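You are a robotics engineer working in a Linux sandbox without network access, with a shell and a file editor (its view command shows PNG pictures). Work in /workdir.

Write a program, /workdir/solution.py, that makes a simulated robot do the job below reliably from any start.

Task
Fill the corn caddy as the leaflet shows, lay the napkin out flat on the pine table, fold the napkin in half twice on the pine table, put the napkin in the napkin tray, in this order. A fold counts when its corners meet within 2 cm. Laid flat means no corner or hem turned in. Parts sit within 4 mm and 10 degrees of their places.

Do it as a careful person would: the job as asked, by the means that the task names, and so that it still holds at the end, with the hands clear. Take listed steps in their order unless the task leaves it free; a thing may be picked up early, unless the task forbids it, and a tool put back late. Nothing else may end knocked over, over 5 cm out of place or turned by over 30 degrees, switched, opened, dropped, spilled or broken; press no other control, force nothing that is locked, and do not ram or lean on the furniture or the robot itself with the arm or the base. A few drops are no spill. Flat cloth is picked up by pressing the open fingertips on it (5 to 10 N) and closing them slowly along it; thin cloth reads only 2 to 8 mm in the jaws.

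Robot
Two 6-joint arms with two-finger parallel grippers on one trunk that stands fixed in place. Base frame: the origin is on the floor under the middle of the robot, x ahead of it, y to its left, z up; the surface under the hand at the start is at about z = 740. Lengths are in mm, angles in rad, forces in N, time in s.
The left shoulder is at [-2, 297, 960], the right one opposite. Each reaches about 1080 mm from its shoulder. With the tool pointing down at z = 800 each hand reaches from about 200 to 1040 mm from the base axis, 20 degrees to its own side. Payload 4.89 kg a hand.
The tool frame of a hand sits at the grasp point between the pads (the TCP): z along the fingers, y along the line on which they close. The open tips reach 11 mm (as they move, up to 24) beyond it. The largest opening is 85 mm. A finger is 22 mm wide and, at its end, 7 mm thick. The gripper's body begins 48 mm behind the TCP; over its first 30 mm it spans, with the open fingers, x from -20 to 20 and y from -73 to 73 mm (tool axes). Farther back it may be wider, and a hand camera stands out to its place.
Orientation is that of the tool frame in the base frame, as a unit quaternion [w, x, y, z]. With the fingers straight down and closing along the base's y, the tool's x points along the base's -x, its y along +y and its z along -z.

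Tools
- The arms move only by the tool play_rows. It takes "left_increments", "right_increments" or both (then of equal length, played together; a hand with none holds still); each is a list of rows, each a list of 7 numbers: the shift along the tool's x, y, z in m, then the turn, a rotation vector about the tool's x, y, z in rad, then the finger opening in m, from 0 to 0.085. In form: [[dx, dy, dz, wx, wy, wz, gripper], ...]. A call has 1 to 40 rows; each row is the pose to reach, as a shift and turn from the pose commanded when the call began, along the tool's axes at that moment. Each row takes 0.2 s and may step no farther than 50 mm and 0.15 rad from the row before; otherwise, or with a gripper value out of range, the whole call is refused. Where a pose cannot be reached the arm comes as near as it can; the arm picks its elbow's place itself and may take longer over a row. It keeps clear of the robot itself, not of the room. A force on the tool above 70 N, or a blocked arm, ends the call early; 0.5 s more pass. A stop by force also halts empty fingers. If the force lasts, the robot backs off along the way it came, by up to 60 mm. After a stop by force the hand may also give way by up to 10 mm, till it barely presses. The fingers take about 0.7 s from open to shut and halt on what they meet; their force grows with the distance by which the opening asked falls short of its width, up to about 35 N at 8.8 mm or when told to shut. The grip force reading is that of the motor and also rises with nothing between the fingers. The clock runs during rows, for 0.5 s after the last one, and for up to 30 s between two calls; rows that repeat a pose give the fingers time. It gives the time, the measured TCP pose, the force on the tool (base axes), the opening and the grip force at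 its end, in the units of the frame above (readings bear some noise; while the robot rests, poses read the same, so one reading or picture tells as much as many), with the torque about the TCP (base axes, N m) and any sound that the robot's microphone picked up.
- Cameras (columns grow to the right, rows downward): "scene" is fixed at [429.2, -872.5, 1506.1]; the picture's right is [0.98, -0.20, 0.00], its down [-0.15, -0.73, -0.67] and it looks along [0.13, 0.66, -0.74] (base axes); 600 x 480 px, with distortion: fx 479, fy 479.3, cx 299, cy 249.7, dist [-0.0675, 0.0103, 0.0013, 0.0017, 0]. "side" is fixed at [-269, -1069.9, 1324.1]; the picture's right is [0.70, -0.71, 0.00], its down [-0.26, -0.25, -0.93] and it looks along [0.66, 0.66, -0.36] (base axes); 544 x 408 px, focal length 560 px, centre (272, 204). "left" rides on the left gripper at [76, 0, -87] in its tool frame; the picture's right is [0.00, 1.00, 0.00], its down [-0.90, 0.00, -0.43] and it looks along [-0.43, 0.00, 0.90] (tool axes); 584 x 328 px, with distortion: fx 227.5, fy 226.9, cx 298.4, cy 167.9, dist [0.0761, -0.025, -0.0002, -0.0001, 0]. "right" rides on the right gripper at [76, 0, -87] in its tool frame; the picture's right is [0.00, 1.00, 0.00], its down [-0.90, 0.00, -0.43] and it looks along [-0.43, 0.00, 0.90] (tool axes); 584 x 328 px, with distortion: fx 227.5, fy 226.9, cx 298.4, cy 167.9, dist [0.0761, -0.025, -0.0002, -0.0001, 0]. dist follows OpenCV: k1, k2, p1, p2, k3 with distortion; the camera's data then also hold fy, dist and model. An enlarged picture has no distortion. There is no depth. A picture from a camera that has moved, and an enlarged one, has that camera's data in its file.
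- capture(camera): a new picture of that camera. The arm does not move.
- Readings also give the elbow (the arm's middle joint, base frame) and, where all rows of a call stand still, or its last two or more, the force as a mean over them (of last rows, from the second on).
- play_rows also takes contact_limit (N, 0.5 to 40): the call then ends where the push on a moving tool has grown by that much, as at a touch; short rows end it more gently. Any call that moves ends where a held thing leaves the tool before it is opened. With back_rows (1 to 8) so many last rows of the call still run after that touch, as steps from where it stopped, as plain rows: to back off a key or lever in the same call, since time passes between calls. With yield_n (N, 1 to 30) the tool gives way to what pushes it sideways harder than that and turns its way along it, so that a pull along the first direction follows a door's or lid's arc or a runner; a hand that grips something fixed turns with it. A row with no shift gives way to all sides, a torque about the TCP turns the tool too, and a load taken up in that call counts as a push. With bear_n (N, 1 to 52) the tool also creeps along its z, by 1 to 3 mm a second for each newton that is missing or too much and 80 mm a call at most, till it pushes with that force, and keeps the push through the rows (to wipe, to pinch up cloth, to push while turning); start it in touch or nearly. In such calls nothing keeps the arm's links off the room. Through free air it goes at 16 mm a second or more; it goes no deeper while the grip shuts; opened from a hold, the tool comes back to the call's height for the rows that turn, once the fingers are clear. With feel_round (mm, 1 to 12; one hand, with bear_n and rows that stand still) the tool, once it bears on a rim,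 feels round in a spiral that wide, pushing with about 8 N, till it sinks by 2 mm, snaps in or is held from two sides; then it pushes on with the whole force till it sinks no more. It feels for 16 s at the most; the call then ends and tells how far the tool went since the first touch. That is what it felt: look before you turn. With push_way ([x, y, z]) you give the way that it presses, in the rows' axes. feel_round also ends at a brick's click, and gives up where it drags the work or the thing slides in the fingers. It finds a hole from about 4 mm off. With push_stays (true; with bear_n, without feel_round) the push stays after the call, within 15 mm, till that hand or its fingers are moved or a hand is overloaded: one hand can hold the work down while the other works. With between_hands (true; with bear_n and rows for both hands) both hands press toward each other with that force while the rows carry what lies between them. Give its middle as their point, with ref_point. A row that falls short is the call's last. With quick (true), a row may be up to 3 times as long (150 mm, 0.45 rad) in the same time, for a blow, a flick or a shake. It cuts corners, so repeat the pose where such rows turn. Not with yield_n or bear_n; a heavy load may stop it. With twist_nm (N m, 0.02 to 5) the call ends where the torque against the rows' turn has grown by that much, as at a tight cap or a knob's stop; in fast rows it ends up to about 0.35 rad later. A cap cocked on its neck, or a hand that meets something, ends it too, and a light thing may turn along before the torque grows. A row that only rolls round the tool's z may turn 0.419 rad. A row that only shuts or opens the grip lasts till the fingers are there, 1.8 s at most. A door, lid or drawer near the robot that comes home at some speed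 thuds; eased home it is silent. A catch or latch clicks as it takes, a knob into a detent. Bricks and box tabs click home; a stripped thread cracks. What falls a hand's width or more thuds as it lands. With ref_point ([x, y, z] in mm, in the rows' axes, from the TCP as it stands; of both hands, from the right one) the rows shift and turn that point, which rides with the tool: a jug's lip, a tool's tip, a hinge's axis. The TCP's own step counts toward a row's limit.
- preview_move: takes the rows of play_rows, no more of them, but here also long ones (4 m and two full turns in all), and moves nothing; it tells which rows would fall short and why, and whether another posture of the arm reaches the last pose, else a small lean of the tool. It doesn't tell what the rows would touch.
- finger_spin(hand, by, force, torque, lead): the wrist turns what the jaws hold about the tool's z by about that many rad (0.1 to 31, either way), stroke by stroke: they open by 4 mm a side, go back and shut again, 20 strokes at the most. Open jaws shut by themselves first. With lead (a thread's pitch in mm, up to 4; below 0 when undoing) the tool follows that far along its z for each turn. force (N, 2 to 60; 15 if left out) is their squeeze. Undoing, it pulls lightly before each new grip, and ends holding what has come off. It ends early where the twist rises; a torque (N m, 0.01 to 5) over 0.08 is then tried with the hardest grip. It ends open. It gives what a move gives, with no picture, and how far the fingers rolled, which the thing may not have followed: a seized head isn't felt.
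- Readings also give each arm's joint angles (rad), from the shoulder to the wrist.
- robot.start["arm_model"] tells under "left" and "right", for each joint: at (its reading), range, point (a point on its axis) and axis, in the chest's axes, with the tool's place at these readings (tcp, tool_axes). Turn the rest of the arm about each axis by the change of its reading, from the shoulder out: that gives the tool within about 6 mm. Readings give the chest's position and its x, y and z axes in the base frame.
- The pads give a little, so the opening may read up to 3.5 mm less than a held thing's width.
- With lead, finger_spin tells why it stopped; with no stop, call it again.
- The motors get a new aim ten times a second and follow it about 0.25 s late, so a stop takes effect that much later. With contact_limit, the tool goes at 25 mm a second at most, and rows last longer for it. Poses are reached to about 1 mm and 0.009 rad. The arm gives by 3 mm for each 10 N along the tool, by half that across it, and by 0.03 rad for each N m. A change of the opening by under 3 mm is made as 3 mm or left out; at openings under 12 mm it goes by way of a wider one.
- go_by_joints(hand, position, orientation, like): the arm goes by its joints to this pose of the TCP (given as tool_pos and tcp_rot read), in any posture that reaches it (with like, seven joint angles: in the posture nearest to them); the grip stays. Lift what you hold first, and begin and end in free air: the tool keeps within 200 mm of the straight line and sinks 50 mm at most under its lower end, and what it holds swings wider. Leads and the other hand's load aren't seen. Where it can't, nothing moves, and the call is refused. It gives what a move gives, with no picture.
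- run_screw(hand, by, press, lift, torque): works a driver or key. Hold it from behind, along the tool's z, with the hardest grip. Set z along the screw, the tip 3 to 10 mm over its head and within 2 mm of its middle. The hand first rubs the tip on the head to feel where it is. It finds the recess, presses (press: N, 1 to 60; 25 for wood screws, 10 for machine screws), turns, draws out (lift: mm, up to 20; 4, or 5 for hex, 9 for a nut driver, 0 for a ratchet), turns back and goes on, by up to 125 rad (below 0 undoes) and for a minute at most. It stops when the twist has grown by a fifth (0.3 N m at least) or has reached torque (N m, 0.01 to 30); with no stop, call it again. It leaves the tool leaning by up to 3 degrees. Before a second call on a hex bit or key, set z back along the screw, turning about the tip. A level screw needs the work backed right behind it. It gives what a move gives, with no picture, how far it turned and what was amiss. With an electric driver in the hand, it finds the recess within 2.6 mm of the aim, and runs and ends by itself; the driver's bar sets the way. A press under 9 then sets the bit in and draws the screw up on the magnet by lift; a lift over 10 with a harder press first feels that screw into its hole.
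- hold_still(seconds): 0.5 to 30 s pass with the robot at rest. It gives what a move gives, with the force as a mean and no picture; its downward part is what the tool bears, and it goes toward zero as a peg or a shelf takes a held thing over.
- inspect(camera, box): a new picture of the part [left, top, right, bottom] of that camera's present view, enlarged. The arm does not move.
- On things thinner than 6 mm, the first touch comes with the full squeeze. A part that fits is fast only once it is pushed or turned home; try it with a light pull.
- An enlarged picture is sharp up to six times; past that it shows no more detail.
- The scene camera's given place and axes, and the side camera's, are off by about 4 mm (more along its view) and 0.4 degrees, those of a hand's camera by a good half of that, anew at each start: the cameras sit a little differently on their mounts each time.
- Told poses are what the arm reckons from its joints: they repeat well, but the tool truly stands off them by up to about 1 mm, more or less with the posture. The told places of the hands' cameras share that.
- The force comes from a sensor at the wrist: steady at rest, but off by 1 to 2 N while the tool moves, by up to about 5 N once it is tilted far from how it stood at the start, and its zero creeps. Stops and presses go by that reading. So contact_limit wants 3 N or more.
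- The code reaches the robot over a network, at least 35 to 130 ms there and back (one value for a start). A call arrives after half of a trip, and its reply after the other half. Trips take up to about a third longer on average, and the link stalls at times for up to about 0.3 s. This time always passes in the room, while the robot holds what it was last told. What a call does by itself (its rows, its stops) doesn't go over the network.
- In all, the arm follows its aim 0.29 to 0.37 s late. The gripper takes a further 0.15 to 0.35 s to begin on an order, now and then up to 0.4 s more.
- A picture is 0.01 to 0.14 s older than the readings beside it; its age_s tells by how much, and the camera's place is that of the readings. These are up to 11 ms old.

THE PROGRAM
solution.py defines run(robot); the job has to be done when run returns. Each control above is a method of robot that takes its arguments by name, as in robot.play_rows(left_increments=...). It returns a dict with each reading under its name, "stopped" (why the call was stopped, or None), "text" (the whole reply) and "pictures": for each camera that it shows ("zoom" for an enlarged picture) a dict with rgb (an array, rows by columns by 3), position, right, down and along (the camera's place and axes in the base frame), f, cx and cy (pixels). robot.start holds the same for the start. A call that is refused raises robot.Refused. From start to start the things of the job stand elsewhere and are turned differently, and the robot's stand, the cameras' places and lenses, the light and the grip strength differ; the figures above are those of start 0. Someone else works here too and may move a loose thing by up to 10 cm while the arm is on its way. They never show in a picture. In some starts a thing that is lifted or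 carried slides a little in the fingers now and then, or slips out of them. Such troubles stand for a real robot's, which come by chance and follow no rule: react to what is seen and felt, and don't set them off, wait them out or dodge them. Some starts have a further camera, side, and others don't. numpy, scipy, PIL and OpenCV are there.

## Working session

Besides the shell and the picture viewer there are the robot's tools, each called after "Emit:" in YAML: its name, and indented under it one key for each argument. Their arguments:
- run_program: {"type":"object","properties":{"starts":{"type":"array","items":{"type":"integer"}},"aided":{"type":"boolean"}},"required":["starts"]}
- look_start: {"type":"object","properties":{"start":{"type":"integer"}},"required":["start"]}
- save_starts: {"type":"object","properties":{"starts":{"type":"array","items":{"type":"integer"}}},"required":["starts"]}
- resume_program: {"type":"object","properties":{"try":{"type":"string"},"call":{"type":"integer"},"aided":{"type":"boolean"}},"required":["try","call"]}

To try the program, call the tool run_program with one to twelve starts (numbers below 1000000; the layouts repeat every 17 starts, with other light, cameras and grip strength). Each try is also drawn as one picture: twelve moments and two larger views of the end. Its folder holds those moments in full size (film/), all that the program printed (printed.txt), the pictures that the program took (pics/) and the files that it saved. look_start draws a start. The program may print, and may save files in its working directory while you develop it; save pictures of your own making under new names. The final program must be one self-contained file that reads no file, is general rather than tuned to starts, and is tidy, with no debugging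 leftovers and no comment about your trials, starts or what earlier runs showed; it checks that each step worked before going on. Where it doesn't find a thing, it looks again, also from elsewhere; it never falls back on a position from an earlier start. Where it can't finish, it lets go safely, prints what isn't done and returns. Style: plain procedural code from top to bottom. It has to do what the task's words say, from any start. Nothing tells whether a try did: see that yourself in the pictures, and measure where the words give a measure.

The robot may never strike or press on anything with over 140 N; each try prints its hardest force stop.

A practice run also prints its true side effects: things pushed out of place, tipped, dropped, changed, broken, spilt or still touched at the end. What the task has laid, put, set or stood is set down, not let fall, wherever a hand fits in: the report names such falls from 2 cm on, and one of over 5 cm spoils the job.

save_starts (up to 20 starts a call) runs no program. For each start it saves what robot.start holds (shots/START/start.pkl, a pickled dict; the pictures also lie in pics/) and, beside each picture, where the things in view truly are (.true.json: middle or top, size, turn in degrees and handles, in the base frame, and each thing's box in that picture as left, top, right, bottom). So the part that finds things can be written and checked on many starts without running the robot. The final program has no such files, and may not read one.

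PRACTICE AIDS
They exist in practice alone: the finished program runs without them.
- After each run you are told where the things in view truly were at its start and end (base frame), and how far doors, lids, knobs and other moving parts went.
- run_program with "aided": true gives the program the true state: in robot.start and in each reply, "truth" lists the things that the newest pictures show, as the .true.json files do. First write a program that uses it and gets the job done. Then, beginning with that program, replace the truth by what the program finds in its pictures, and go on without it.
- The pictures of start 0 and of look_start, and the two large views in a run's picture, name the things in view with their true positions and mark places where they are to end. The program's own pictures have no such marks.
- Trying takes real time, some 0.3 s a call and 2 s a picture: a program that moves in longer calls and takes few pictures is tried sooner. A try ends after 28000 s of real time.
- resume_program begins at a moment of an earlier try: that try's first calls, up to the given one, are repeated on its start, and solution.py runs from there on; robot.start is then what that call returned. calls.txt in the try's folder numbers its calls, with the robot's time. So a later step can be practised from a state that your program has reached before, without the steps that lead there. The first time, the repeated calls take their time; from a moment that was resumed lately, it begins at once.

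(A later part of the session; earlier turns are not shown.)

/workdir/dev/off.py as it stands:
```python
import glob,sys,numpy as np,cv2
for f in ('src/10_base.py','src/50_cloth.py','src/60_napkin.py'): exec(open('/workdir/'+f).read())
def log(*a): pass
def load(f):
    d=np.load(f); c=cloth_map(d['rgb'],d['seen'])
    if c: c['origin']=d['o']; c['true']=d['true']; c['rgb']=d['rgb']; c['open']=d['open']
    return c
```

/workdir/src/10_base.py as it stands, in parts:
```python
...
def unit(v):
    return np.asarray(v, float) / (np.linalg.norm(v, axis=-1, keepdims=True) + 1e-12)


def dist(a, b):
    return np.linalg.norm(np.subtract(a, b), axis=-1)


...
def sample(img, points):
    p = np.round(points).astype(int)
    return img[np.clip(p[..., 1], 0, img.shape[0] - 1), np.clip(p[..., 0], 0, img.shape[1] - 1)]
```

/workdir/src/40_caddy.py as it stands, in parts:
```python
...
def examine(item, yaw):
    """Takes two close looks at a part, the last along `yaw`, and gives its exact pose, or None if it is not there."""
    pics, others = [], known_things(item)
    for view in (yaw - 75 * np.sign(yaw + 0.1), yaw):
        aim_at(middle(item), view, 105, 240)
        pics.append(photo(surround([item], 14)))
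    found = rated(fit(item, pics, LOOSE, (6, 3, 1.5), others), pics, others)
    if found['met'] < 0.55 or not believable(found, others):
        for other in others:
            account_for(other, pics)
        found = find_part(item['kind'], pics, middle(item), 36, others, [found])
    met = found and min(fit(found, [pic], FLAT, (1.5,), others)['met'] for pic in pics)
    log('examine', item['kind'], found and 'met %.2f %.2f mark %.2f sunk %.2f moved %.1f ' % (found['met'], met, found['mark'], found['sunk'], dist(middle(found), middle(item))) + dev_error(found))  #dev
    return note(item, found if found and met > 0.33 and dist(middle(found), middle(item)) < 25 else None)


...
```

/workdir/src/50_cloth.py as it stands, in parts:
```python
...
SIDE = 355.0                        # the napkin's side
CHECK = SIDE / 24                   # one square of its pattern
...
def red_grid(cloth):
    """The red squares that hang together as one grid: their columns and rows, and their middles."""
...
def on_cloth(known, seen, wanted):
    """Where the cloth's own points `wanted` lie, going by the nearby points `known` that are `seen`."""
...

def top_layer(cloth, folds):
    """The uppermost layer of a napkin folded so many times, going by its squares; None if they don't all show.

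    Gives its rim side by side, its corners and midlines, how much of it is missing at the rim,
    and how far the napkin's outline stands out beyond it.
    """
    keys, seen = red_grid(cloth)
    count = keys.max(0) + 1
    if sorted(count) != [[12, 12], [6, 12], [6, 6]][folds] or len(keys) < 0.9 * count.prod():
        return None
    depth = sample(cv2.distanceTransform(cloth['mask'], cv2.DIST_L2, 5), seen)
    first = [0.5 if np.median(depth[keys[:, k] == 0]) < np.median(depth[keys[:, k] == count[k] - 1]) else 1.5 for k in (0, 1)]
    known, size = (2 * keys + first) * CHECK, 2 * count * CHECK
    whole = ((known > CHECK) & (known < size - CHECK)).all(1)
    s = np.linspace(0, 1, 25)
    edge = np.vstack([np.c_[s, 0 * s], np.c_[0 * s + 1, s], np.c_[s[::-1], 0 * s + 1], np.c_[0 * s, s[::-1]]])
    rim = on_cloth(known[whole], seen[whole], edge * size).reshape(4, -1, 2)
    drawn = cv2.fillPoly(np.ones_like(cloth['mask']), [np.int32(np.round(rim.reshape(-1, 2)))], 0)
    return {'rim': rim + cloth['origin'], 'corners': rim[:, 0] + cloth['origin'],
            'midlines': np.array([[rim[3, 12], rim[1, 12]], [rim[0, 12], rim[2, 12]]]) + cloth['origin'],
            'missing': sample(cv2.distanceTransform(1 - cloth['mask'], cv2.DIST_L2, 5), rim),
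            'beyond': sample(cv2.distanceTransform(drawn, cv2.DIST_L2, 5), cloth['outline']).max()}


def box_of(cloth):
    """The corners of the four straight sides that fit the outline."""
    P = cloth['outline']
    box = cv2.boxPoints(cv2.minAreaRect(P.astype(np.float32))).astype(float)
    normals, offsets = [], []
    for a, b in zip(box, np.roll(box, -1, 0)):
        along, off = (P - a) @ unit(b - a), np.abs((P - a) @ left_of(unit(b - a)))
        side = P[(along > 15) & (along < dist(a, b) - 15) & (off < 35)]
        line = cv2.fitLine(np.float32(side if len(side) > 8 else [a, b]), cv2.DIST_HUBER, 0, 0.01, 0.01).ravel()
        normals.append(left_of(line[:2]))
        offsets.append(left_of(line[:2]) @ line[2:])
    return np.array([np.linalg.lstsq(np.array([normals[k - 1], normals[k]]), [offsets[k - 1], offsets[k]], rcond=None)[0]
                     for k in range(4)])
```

View /workdir/v/m.png

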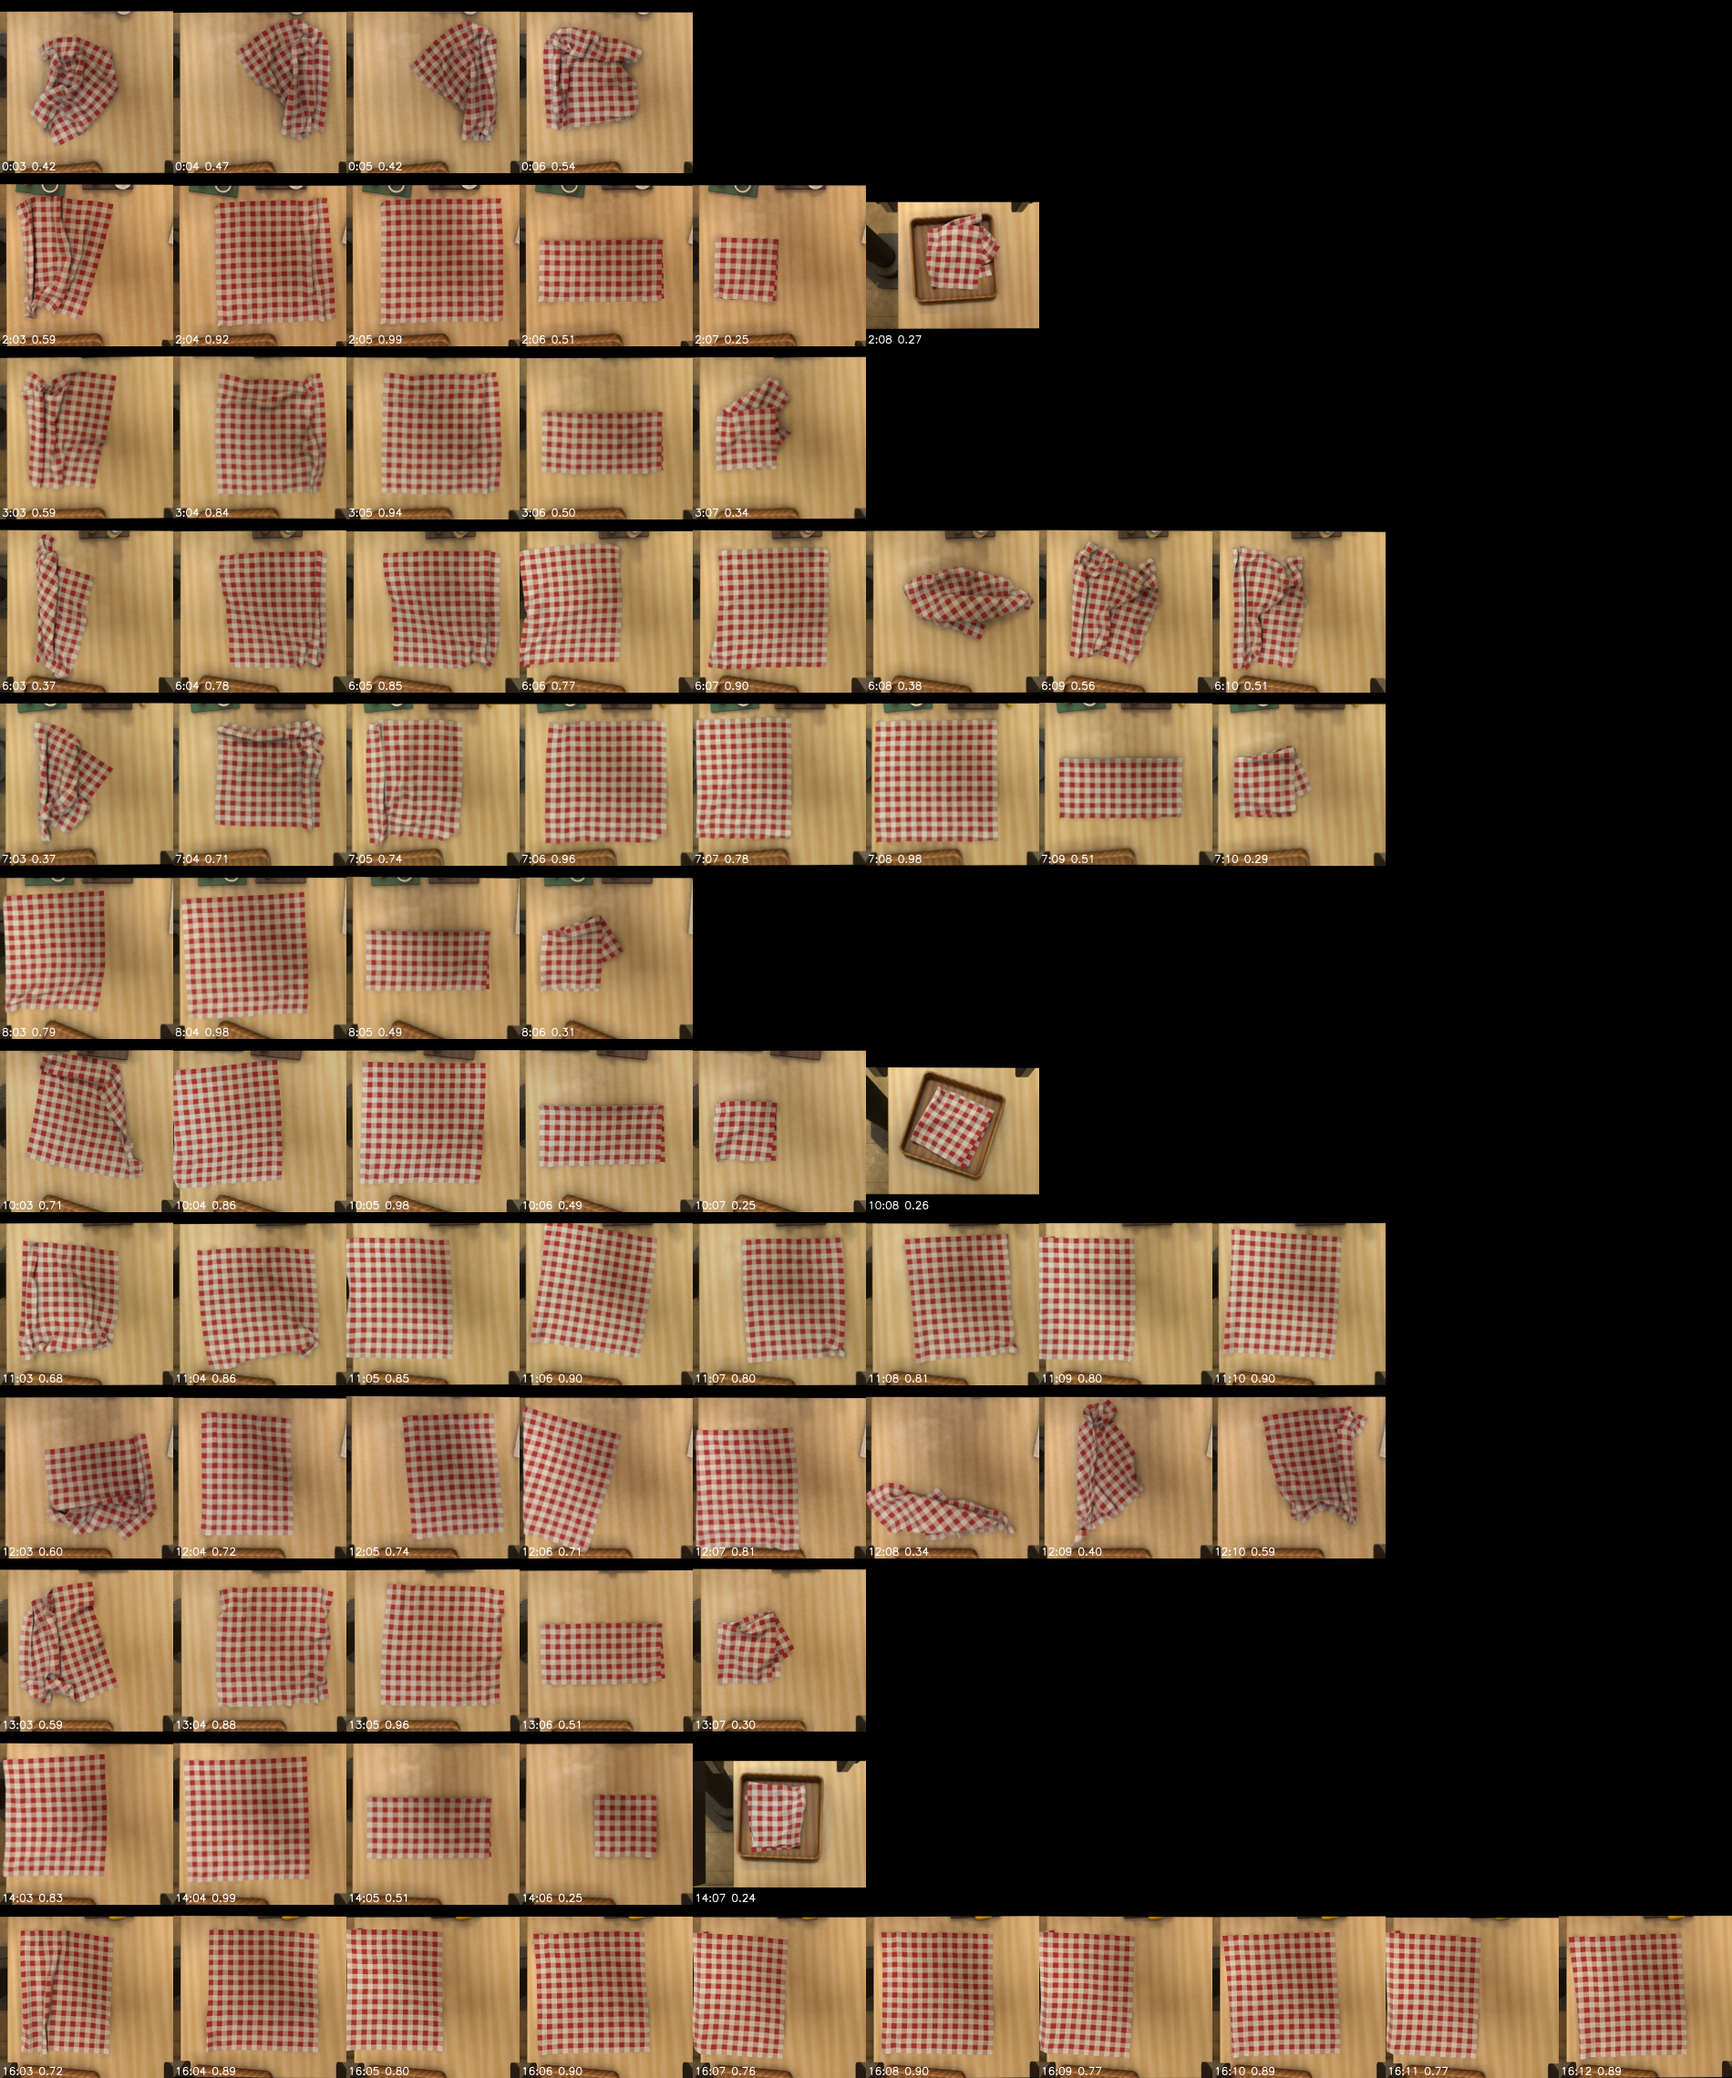

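```bash
cd /workdir; python3 - <<'E'
s=open('src/50_cloth.py').read()
a=s.index("def top_layer("); b=s.index("def box_of(")
s=s[:a]+'''def top_layer(cloth, folds, across=(0, 1)):
    """The uppermost layer of a napkin folded so many times, going by its squares; None if they don't all show.

    Gives its rim side by side, anticlockwise from the side that faces `across`, and how far the whole napkin
    stands out beyond each point of it (below 0 where cloth is missing).
    """
    keys, seen = red_grid(cloth)
    count = keys.max(0) + 1
    if sorted(count) != [[12, 12], [6, 12], [6, 6]][folds] or len(keys) < 0.9 * count.prod():
        return None
    depth = cv2.distanceTransform(cloth['mask'], cv2.DIST_L2, 5) - cv2.distanceTransform(1 - cloth['mask'], cv2.DIST_L2, 5)
    first = [0.5 if np.median(sample(depth, seen[keys[:, k] == 0])) < np.median(sample(depth, seen[keys[:, k] == count[k] - 1]))
             else 1.5 for k in (0, 1)]
    known, size = (2 * keys + first) * CHECK, 2 * count * CHECK
    whole = ((known > CHECK) & (known < size - CHECK)).all(1)
    s = np.linspace(0, 1, 25)
    edge = np.vstack([np.c_[s, 0 * s], np.c_[0 * s + 1, s], np.c_[s[::-1], 0 * s + 1], np.c_[0 * s, s[::-1]]])
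    rim = on_cloth(known[whole], seen[whole], edge * size).reshape(4, -1, 2)
    rim = np.roll(rim, -np.argmax(rim[:, 12] @ across), 0)
    drawn = cv2.fillPoly(np.ones_like(cloth['mask']), [np.int32(np.round(rim.reshape(-1, 2)))], 0)
    return {'rim': rim + cloth['origin'], 'excess': sample(depth, rim),
            'beyond': sample(cv2.distanceTransform(drawn, cv2.DIST_L2, 5), cloth['outline']).max()}


'''+s[b:]
open('src/50_cloth.py','w').write(s)
E
cat > dev/t7.py <<'E'
exec(open('dev/off.py').read())
np.set_printoptions(linewidth=200,suppress=True)
for f in sorted(glob.glob('runs/0[12]*_start*/map*.npz')):
    d=np.load(f)
    if not (0.45<d['open']<0.54) or np.ndim(d['true'])==0: continue
    k=d['true']; g=[dist(k[i],k[j]) for i,j in ((0,1),(2,3),(1,2),(3,0))]
    pairs=((0,1),(2,3)) if max(g[:2])<max(g[2:]) else ((1,2),(3,0))
    if min(max(g[:2]),max(g[2:]))>45: continue
    c=load(f); t=top_layer(c,1)
    tr=[]
    for i,j in sorted(pairs,key=lambda p:-k[p[0],0]):
        a,b=(k[i],k[j]) if k[i,2]>k[j,2] else (k[j],k[i]); tr.append((a-b).round().astype(int).tolist())
    if not t: print(f[5:],tr,'NONE'); continue
    r,e=t['rim'],t['excess']; u=unit(r[2,-1]-r[2,0])
    s=[(r[0,0]-r[2,-1])@u,(r[0,-1]-r[2,0])@u]
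    print(f[5:-4],tr,'s',np.round(s),'hem',e[0,[2,22]].round(),'fold',e[2,[22,2]].round(),'end',np.round([e[3,21],e[1,3]]),'len',np.round([dist(r[3,0],r[3,-1]),dist(r[1,0],r[1,-1]),dist(r[0,0],r[0,-1]),dist(r[2,0],r[2,-1])]),round(t['beyond']))
E
python3 dev/t7.py
```

```text
010_start0/map09 [[17, 8, 5], [-6, -1, 0]] s [-1. -1.] hem [2. 3.] fold [-2.  1.] end [ 6. -2.] len [176. 178. 355. 355.] 7
010_start11/map05 [[-4, 4, 1], [-3, 1, 1]] s [3. 1.] hem [ 2. -3.] fold [-5. -2.] end [3. 1.] len [177. 178. 353. 351.] 4
010_start12/map08 [[4, 6, 1], [7, 5, 4]] s [ 6. -3.] hem [-2.  1.] fold [-1. -4.] end [-2.  5.] len [171. 177. 352. 343.] 6
010_start2/map07 [[0, -2, 0], [-22, 12, 5]] s [-0. -3.] hem [ 2. -2.] fold [-2. -1.] end [ 3. -2.] len [178. 183. 360. 357.] 4
010_start6/map11 [[-4, -3, 1], [14, 16, 3]] s [ 0. -7.] hem [ 2. -3.] fold [-3. -2.] end [4. 1.] len [172. 178. 356. 348.] 5
010_start7/map07 [[-7, 0, 1], [-9, 7, 0]] s [ 8. -7.] hem [ 1. -4.] fold [-5. -1.] end [ 9. -2.] len [172. 178. 354. 339.] 15
010_start8/map06 [[-7, 1, 1], [-1, 3, 5]] s [-2. -3.] hem [1. 1.] fold [-2. -1.] end [6. 1.] len [176. 176. 353. 352.] 5
015_start11/map01 [[-3, 4, 1], [-2, 1, 1]] s [ 8. -4.] hem [ 1. -1.] fold [-2. -1.] end [2. 2.] len [179. 178. 342. 330.] 5
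017_start0/map06 [[-3, 1, 1], [3, 5, 0]] s [ 1. -1.] hem [1. 1.] fold [-3. -2.] end [ 2. -5.] len [177. 180. 353. 351.] 4
017_start0/map07 [[-2, 2, 1], [3, 4, 0]] s [-3.  4.] hem [1. 1.] fold [-1. -1.] end [ 1. -4.] len [178. 180. 329. 337.] 5
017_start13/map05 [[6, -7, 0], [-11, 18, 11]] s [3. 1.] hem [-1.  1.] fold [-3. -1.] end [ 5. -3.] len [173. 175. 349. 347.] 5
017_start14/map05 [[3, -1, 0], [-2, 3, 0]] s [ 1. -7.] hem [1. 1.] fold [-3. -2.] end [ 7. -3.] len [178. 179. 356. 347.] 6
017_start16/map06 [[4, 7, 3], [6, -4, 7]] s [ 1. -4.] hem [ 1. -1.] fold [-1. -4.] end [1. 3.] len [174. 176. 352. 348.] 4
017_start2/map06 [[-4, -9, 0], [-1, 6, 2]] s [ 4. -4.] hem [ 2. -2.] fold [-1. -1.] end [ 2. -3.] len [175. 179. 360. 352.] 4
018_start11/map01 [[-4, 4, 1], [-3, 1, 1]] s [4. 2.] hem [ 2. -3.] fold [-4. -3.] end [ 2. -1.] len [176. 178. 353. 351.] 4
019_start11/map01 [[-4, 4, 1], [-3, 1, 1]] s [4. 2.] hem [ 2. -3.] fold [-4. -3.] end [ 2. -1.] len [176. 178. 353. 351.] 4
020_start11/map01 [[-4, 4, 1], [-3, 1, 1]] s [4. 2.] hem [ 2. -3.] fold [-4. -3.] end [ 2. -1.] len [176. 178. 353. 351.] 4
025_start0/map06 [[-18, -11, 1], [3, 1, 0]] s [-1.  3.] hem [1. 1.] fold [-3. -1.] end [7. 1.] len [177. 176. 347. 352.] 7
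025_start14/map05 [[-3, -3, 0], [1, 4, 7]] s [ 2. -1.] hem [1. 2.] fold [-1. -3.] end [-2. -1.] len [177. 179. 356. 353.] 2
026_start10/map06 [[16, -5, 0], [-6, 3, 2]] s [-8. -3.] hem [-1.  1.] fold [-2. -3.] end [15. -3.] len [172. 181. 349. 353.] 15
026_start13/map06 [[-11, 6, 1], [-2, 5, 1]] s [-5. -1.] hem [-2. -2.] fold [-5. -1.] end [12. -2.] len [175. 176. 345. 348.] 13
026_start14/map05 [[8, -3, 0], [-2, 1, 0]] s [-5.  0.] hem [1. 1.] fold [-4. -1.] end [ 7. -1.] len [176. 177. 350. 355.] 6
026_start2/map06 [[8, -3, 0], [-17, 15, 13]] s [-2. -3.] hem [-1.  1.] fold [-3. -2.] end [ 7. -2.] len [181. 180. 354. 352.] 8
026_start3/map06 [[-7, 3, 1], [-2, 2, 0]] s [-0. -2.] hem [-1. -1.] fold [-1. -1.] end [8. 1.] len [175. 175. 344. 342.] 7
026_start7/map09 [[4, -8, 0], [-3, 4, 3]] s [-0.  2.] hem [-4. -1.] fold [-2. -2.] end [ 1. -1.] len [177. 175. 353. 356.] 3
026_start8/map05 [[11, -3, 0], [-1, 5, 0]] s [-11.  -2.] hem [ 1. -1.] fold [-1. -3.] end [12. -1.] len [171. 177. 346. 355.] 12
```

```bash
cd /workdir; cat > dev/t8.py <<'E'
exec(open('dev/off.py').read())
np.set_printoptions(linewidth=200,suppress=True)
for f in sorted(glob.glob('runs/0[12]*_start*/map*.npz')):
    d=np.load(f)
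    if not (0.9<d['open']) or np.ndim(d['true'])==0: continue
    c=load(f); t=top_layer(c,0)
    if not t: continue
    r,e=t['rim'],t['excess']
    if e.min()<-22: continue
    box=box_of(c)+c['origin']; k=d['true']
    box=np.array([box[dist(box,q).argmin()] for q in r[:,0]]); kk=np.array([k[dist(k[:,:2],q).argmin()] for q in box])
    off=kk[:,:2]-box; off=dist(off-np.median(off,0),0)
    m=np.clip(-e,0,None); blunt=m[:,0]-np.hypot(m[:,2],np.roll(m[:,22],1))
    print(f[5:-4].replace('start',''),'%.2f %.2f'%(d['open'],c['share']),'off',off.round().astype(int),'z',(kk[:,2]-740).astype(int),'blunt',blunt.round().astype(int),'miss',m[:,2:23].max(1).round().astype(int),'len',(SIDE-dist(box,np.roll(box,-1,0))).round().astype(int))
E
python3 dev/t8.py
```

```text
010_0/map04 0.95 0.95 off [10  6 24 36] z [1 1 3 4] blunt [12  4  9 13] miss [2 3 4 4] len [ 7  5  8 14]
010_0/map07 0.96 0.95 off [12  5 17  7] z [ 1  1 13  1] blunt [7 4 0 8] miss [2 2 3 8] len [20  1  9  8]
010_0/map08 0.99 0.98 off [13  1  7  6] z [1 1 9 1] blunt [11  4  0  9] miss [1 3 2 3] len [9 1 3 8]
010_11/map04 0.96 0.96 off [0 0 9 2] z [1 1 5 1] blunt [1 1 0 2] miss [3 1 1 7] len [18  7  1  7]
010_12/map06 0.97 0.97 off [ 6  1  1 14] z [1 3 1 1] blunt [2 1 0 1] miss [ 2  2  1 12] len [ 1 -2 17  7]
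010_12/map07 0.94 0.95 off [8 6 9 3] z [3 3 1 1] blunt [1 0 7 1] miss [3 0 3 1] len [18 -5 18  6]
010_13/map04 0.93 0.91 off [ 8 11  4  7] z [1 2 1 1] blunt [3 2 5 0] miss [ 2 17  1  2] len [13 18 32  9]
010_13/map05 0.95 0.91 off [ 5  7  5 15] z [1 2 9 1] blunt [ 1  0 -1  8] miss [ 1  4  3 10] len [19  4 29 15]
010_13/map06 0.98 0.96 off [ 4  4  8 12] z [1 2 4 1] blunt [ 3  1  0 10] miss [3 1 2 3] len [ 9  1  7 13]
010_2/map06 0.97 0.99 off [3 2 7 3] z [ 1  1 11  1] blunt [2 3 5 2] miss [2 3 1 1] len [1 6 4 3]
010_6/map04 0.96 0.94 off [ 2 25  4  1] z [1 1 1 1] blunt [1 6 3 2] miss [10  6  2  2] len [10 15  8  7]
010_6/map05 0.95 0.94 off [ 2 26 12  2] z [1 5 1 1] blunt [4 8 4 3] miss [10 12  1  6] len [ 5 11 18  9]
010_6/map06 0.98 0.95 off [ 1 19  8  1] z [1 1 1 1] blunt [ 3 10  2  2] miss [10  2  1  4] len [11  9  8  7]
010_6/map07 0.94 0.92 off [ 3 28  7  5] z [1 1 1 1] blunt [3 7 4 1] miss [ 6 14  1  4] len [36 10  9  5]
010_6/map08 0.97 0.96 off [ 2 17  6  2] z [1 1 1 1] blunt [2 7 3 0] miss [6 2 1 3] len [ 6 14  9  3]
010_6/map10 1.00 0.97 off [4 3 5 3] z [3 1 1 3] blunt [3 4 3 4] miss [1 2 1 4] len [6 4 9 9]
010_7/map04 0.97 0.95 off [ 2  6  3 13] z [ 1  1  9 15] blunt [1 3 2 9] miss [1 2 1 4] len [ 7  7 13 11]
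010_7/map06 0.98 0.98 off [ 4  1  2 11] z [ 1  1 11 17] blunt [2 3 0 5] miss [4 1 2 4] len [ 4 12  9 -3]
010_8/map04 0.92 0.92 off [ 9  5  3 15] z [ 1 17  6  5] blunt [-1  2 -1 -1] miss [ 3  1  6 16] len [21 -1 13 25]
010_8/map05 0.98 0.96 off [6 0 0 0] z [1 5 5 1] blunt [-1  3 -1 -2] miss [1 2 3 7] len [ 7  0 10 13]
017_0/map05 0.97 0.97 off [ 2  4 13  3] z [1 1 7 1] blunt [2 7 2 3] miss [2 3 2 3] len [7 8 7 3]
017_13/map04 0.96 0.93 off [7 3 9 6] z [ 1 13  5  3] blunt [0 3 1 5] miss [3 7 8 3] len [12 12 10 14]
017_14/map04 1.00 0.98 off [4 2 2 2] z [1 1 3 1] blunt [ 2  5 -1  6] miss [1 2 1 2] len [6 7 4 3]
017_16/map04 0.94 0.92 off [2 4 1 5] z [ 1 12  1  1] blunt [ 9  3  1 -2] miss [ 8  1  1 11] len [27  2  9 21]
017_16/map05 0.97 0.96 off [5 6 3 6] z [ 2 11  1  1] blunt [ 0  3  2 -1] miss [1 3 1 2] len [ 9  6 10 12]
017_2/map05 0.98 0.99 off [ 3  2 11 12] z [ 1  1  1 12] blunt [3 1 0 7] miss [4 6 2 1] len [ 1  8  4 -1]
017_8/map04 0.96 0.95 off [ 4 16  8  3] z [1 7 1 1] blunt [5 2 6 1] miss [ 3 15  1  2] len [23  6  1  9]
025_0/map05 0.98 0.98 off [14  2  2  2] z [1 1 4 1] blunt [10  1  0  3] miss [1 1 1 1] len [10  6  2  1]
025_14/map04 0.97 0.96 off [4 3 7 2] z [1 3 1 1] blunt [ 3  1 -2  1] miss [1 6 1 3] len [ 6 11 11  6]
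026_10/map05 0.98 0.97 off [7 1 1 1] z [1 1 3 1] blunt [1 5 0 3] miss [1 2 1 1] len [ 8  6 -1 11]
026_13/map05 0.96 0.93 off [2 2 3 8] z [1 3 6 1] blunt [2 1 0 0] miss [1 2 1 8] len [ 9  4 18 15]
026_14/map04 0.99 0.98 off [4 1 1 4] z [1 1 5 1] blunt [1 3 1 1] miss [1 1 1 1] len [3 5 1 6]
026_2/map04 0.92 0.93 off [ 4  3 13  2] z [ 1 11 11  3] blunt [5 5 5 7] miss [2 2 1 4] len [12  0 31  7]
026_2/map05 0.99 0.99 off [ 2  5 11  1] z [ 1 12 11  1] blunt [4 4 9 0] miss [3 2 1 2] len [ 1 -1  7  4]
026_3/map05 0.94 0.93 off [4 4 6 3] z [1 1 3 1] blunt [4 2 0 3] miss [3 1 3 5] len [ 8 12 23 12]
026_7/map08 0.98 0.98 off [4 2 1 1] z [2 5 1 6] blunt [1 2 0 4] miss [4 1 1 1] len [0 6 4 4]
026_8/map04 0.98 0.97 off [7 1 1 5] z [ 1  1 10  1] blunt [0 2 1 1] miss [2 1 1 1] len [ 6  7  1 10]
```

```bash
cd /workdir; cat > dev/t9.py <<'E'
exec(open('dev/off.py').read())
out=[]
for f,g in (('010_start2/map06','010_start2/map07'),('010_start6/map10','010_start6/map11'),('017_start13/map04','017_start13/map05'),('026_start2/map05','026_start2/map06'),('026_start8/map04','026_start8/map05'),('025_start0/map05','025_start0/map06')):
    row=[]
    for n in (f,g):
        c=load('runs/'+n+'.npz'); im=np.ascontiguousarray(c['rgb'][...,::-1]); im=cv2.resize(im,None,fx=1.6,fy=1.6,interpolation=cv2.INTER_CUBIC)
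        for i,k in enumerate(c['true']):
            p=((k[:2]-c['origin'])*1.6).astype(int); cv2.circle(im,tuple(p),3,(255,0,0),-1); cv2.putText(im,'%d:%d'%(i,k[2]-740),tuple(p+(6,-6-14*(i%2))),0,.6,(255,0,0),2)
        m=(c['middle']*1.6).astype(int); h=330 if n==f else 190
        row.append(cv2.getRectSubPix(im,(660,2*h),tuple(map(float,m))))
    out.append(np.vstack(row))
cv2.imwrite('v/m.png',cv2.resize(np.vstack([np.hstack(out[:3]),np.hstack(out[3:])]),None,fx=.8,fy=.8,interpolation=cv2.INTER_AREA))
E
python3 dev/t9.py
```

```text
(no output)
```

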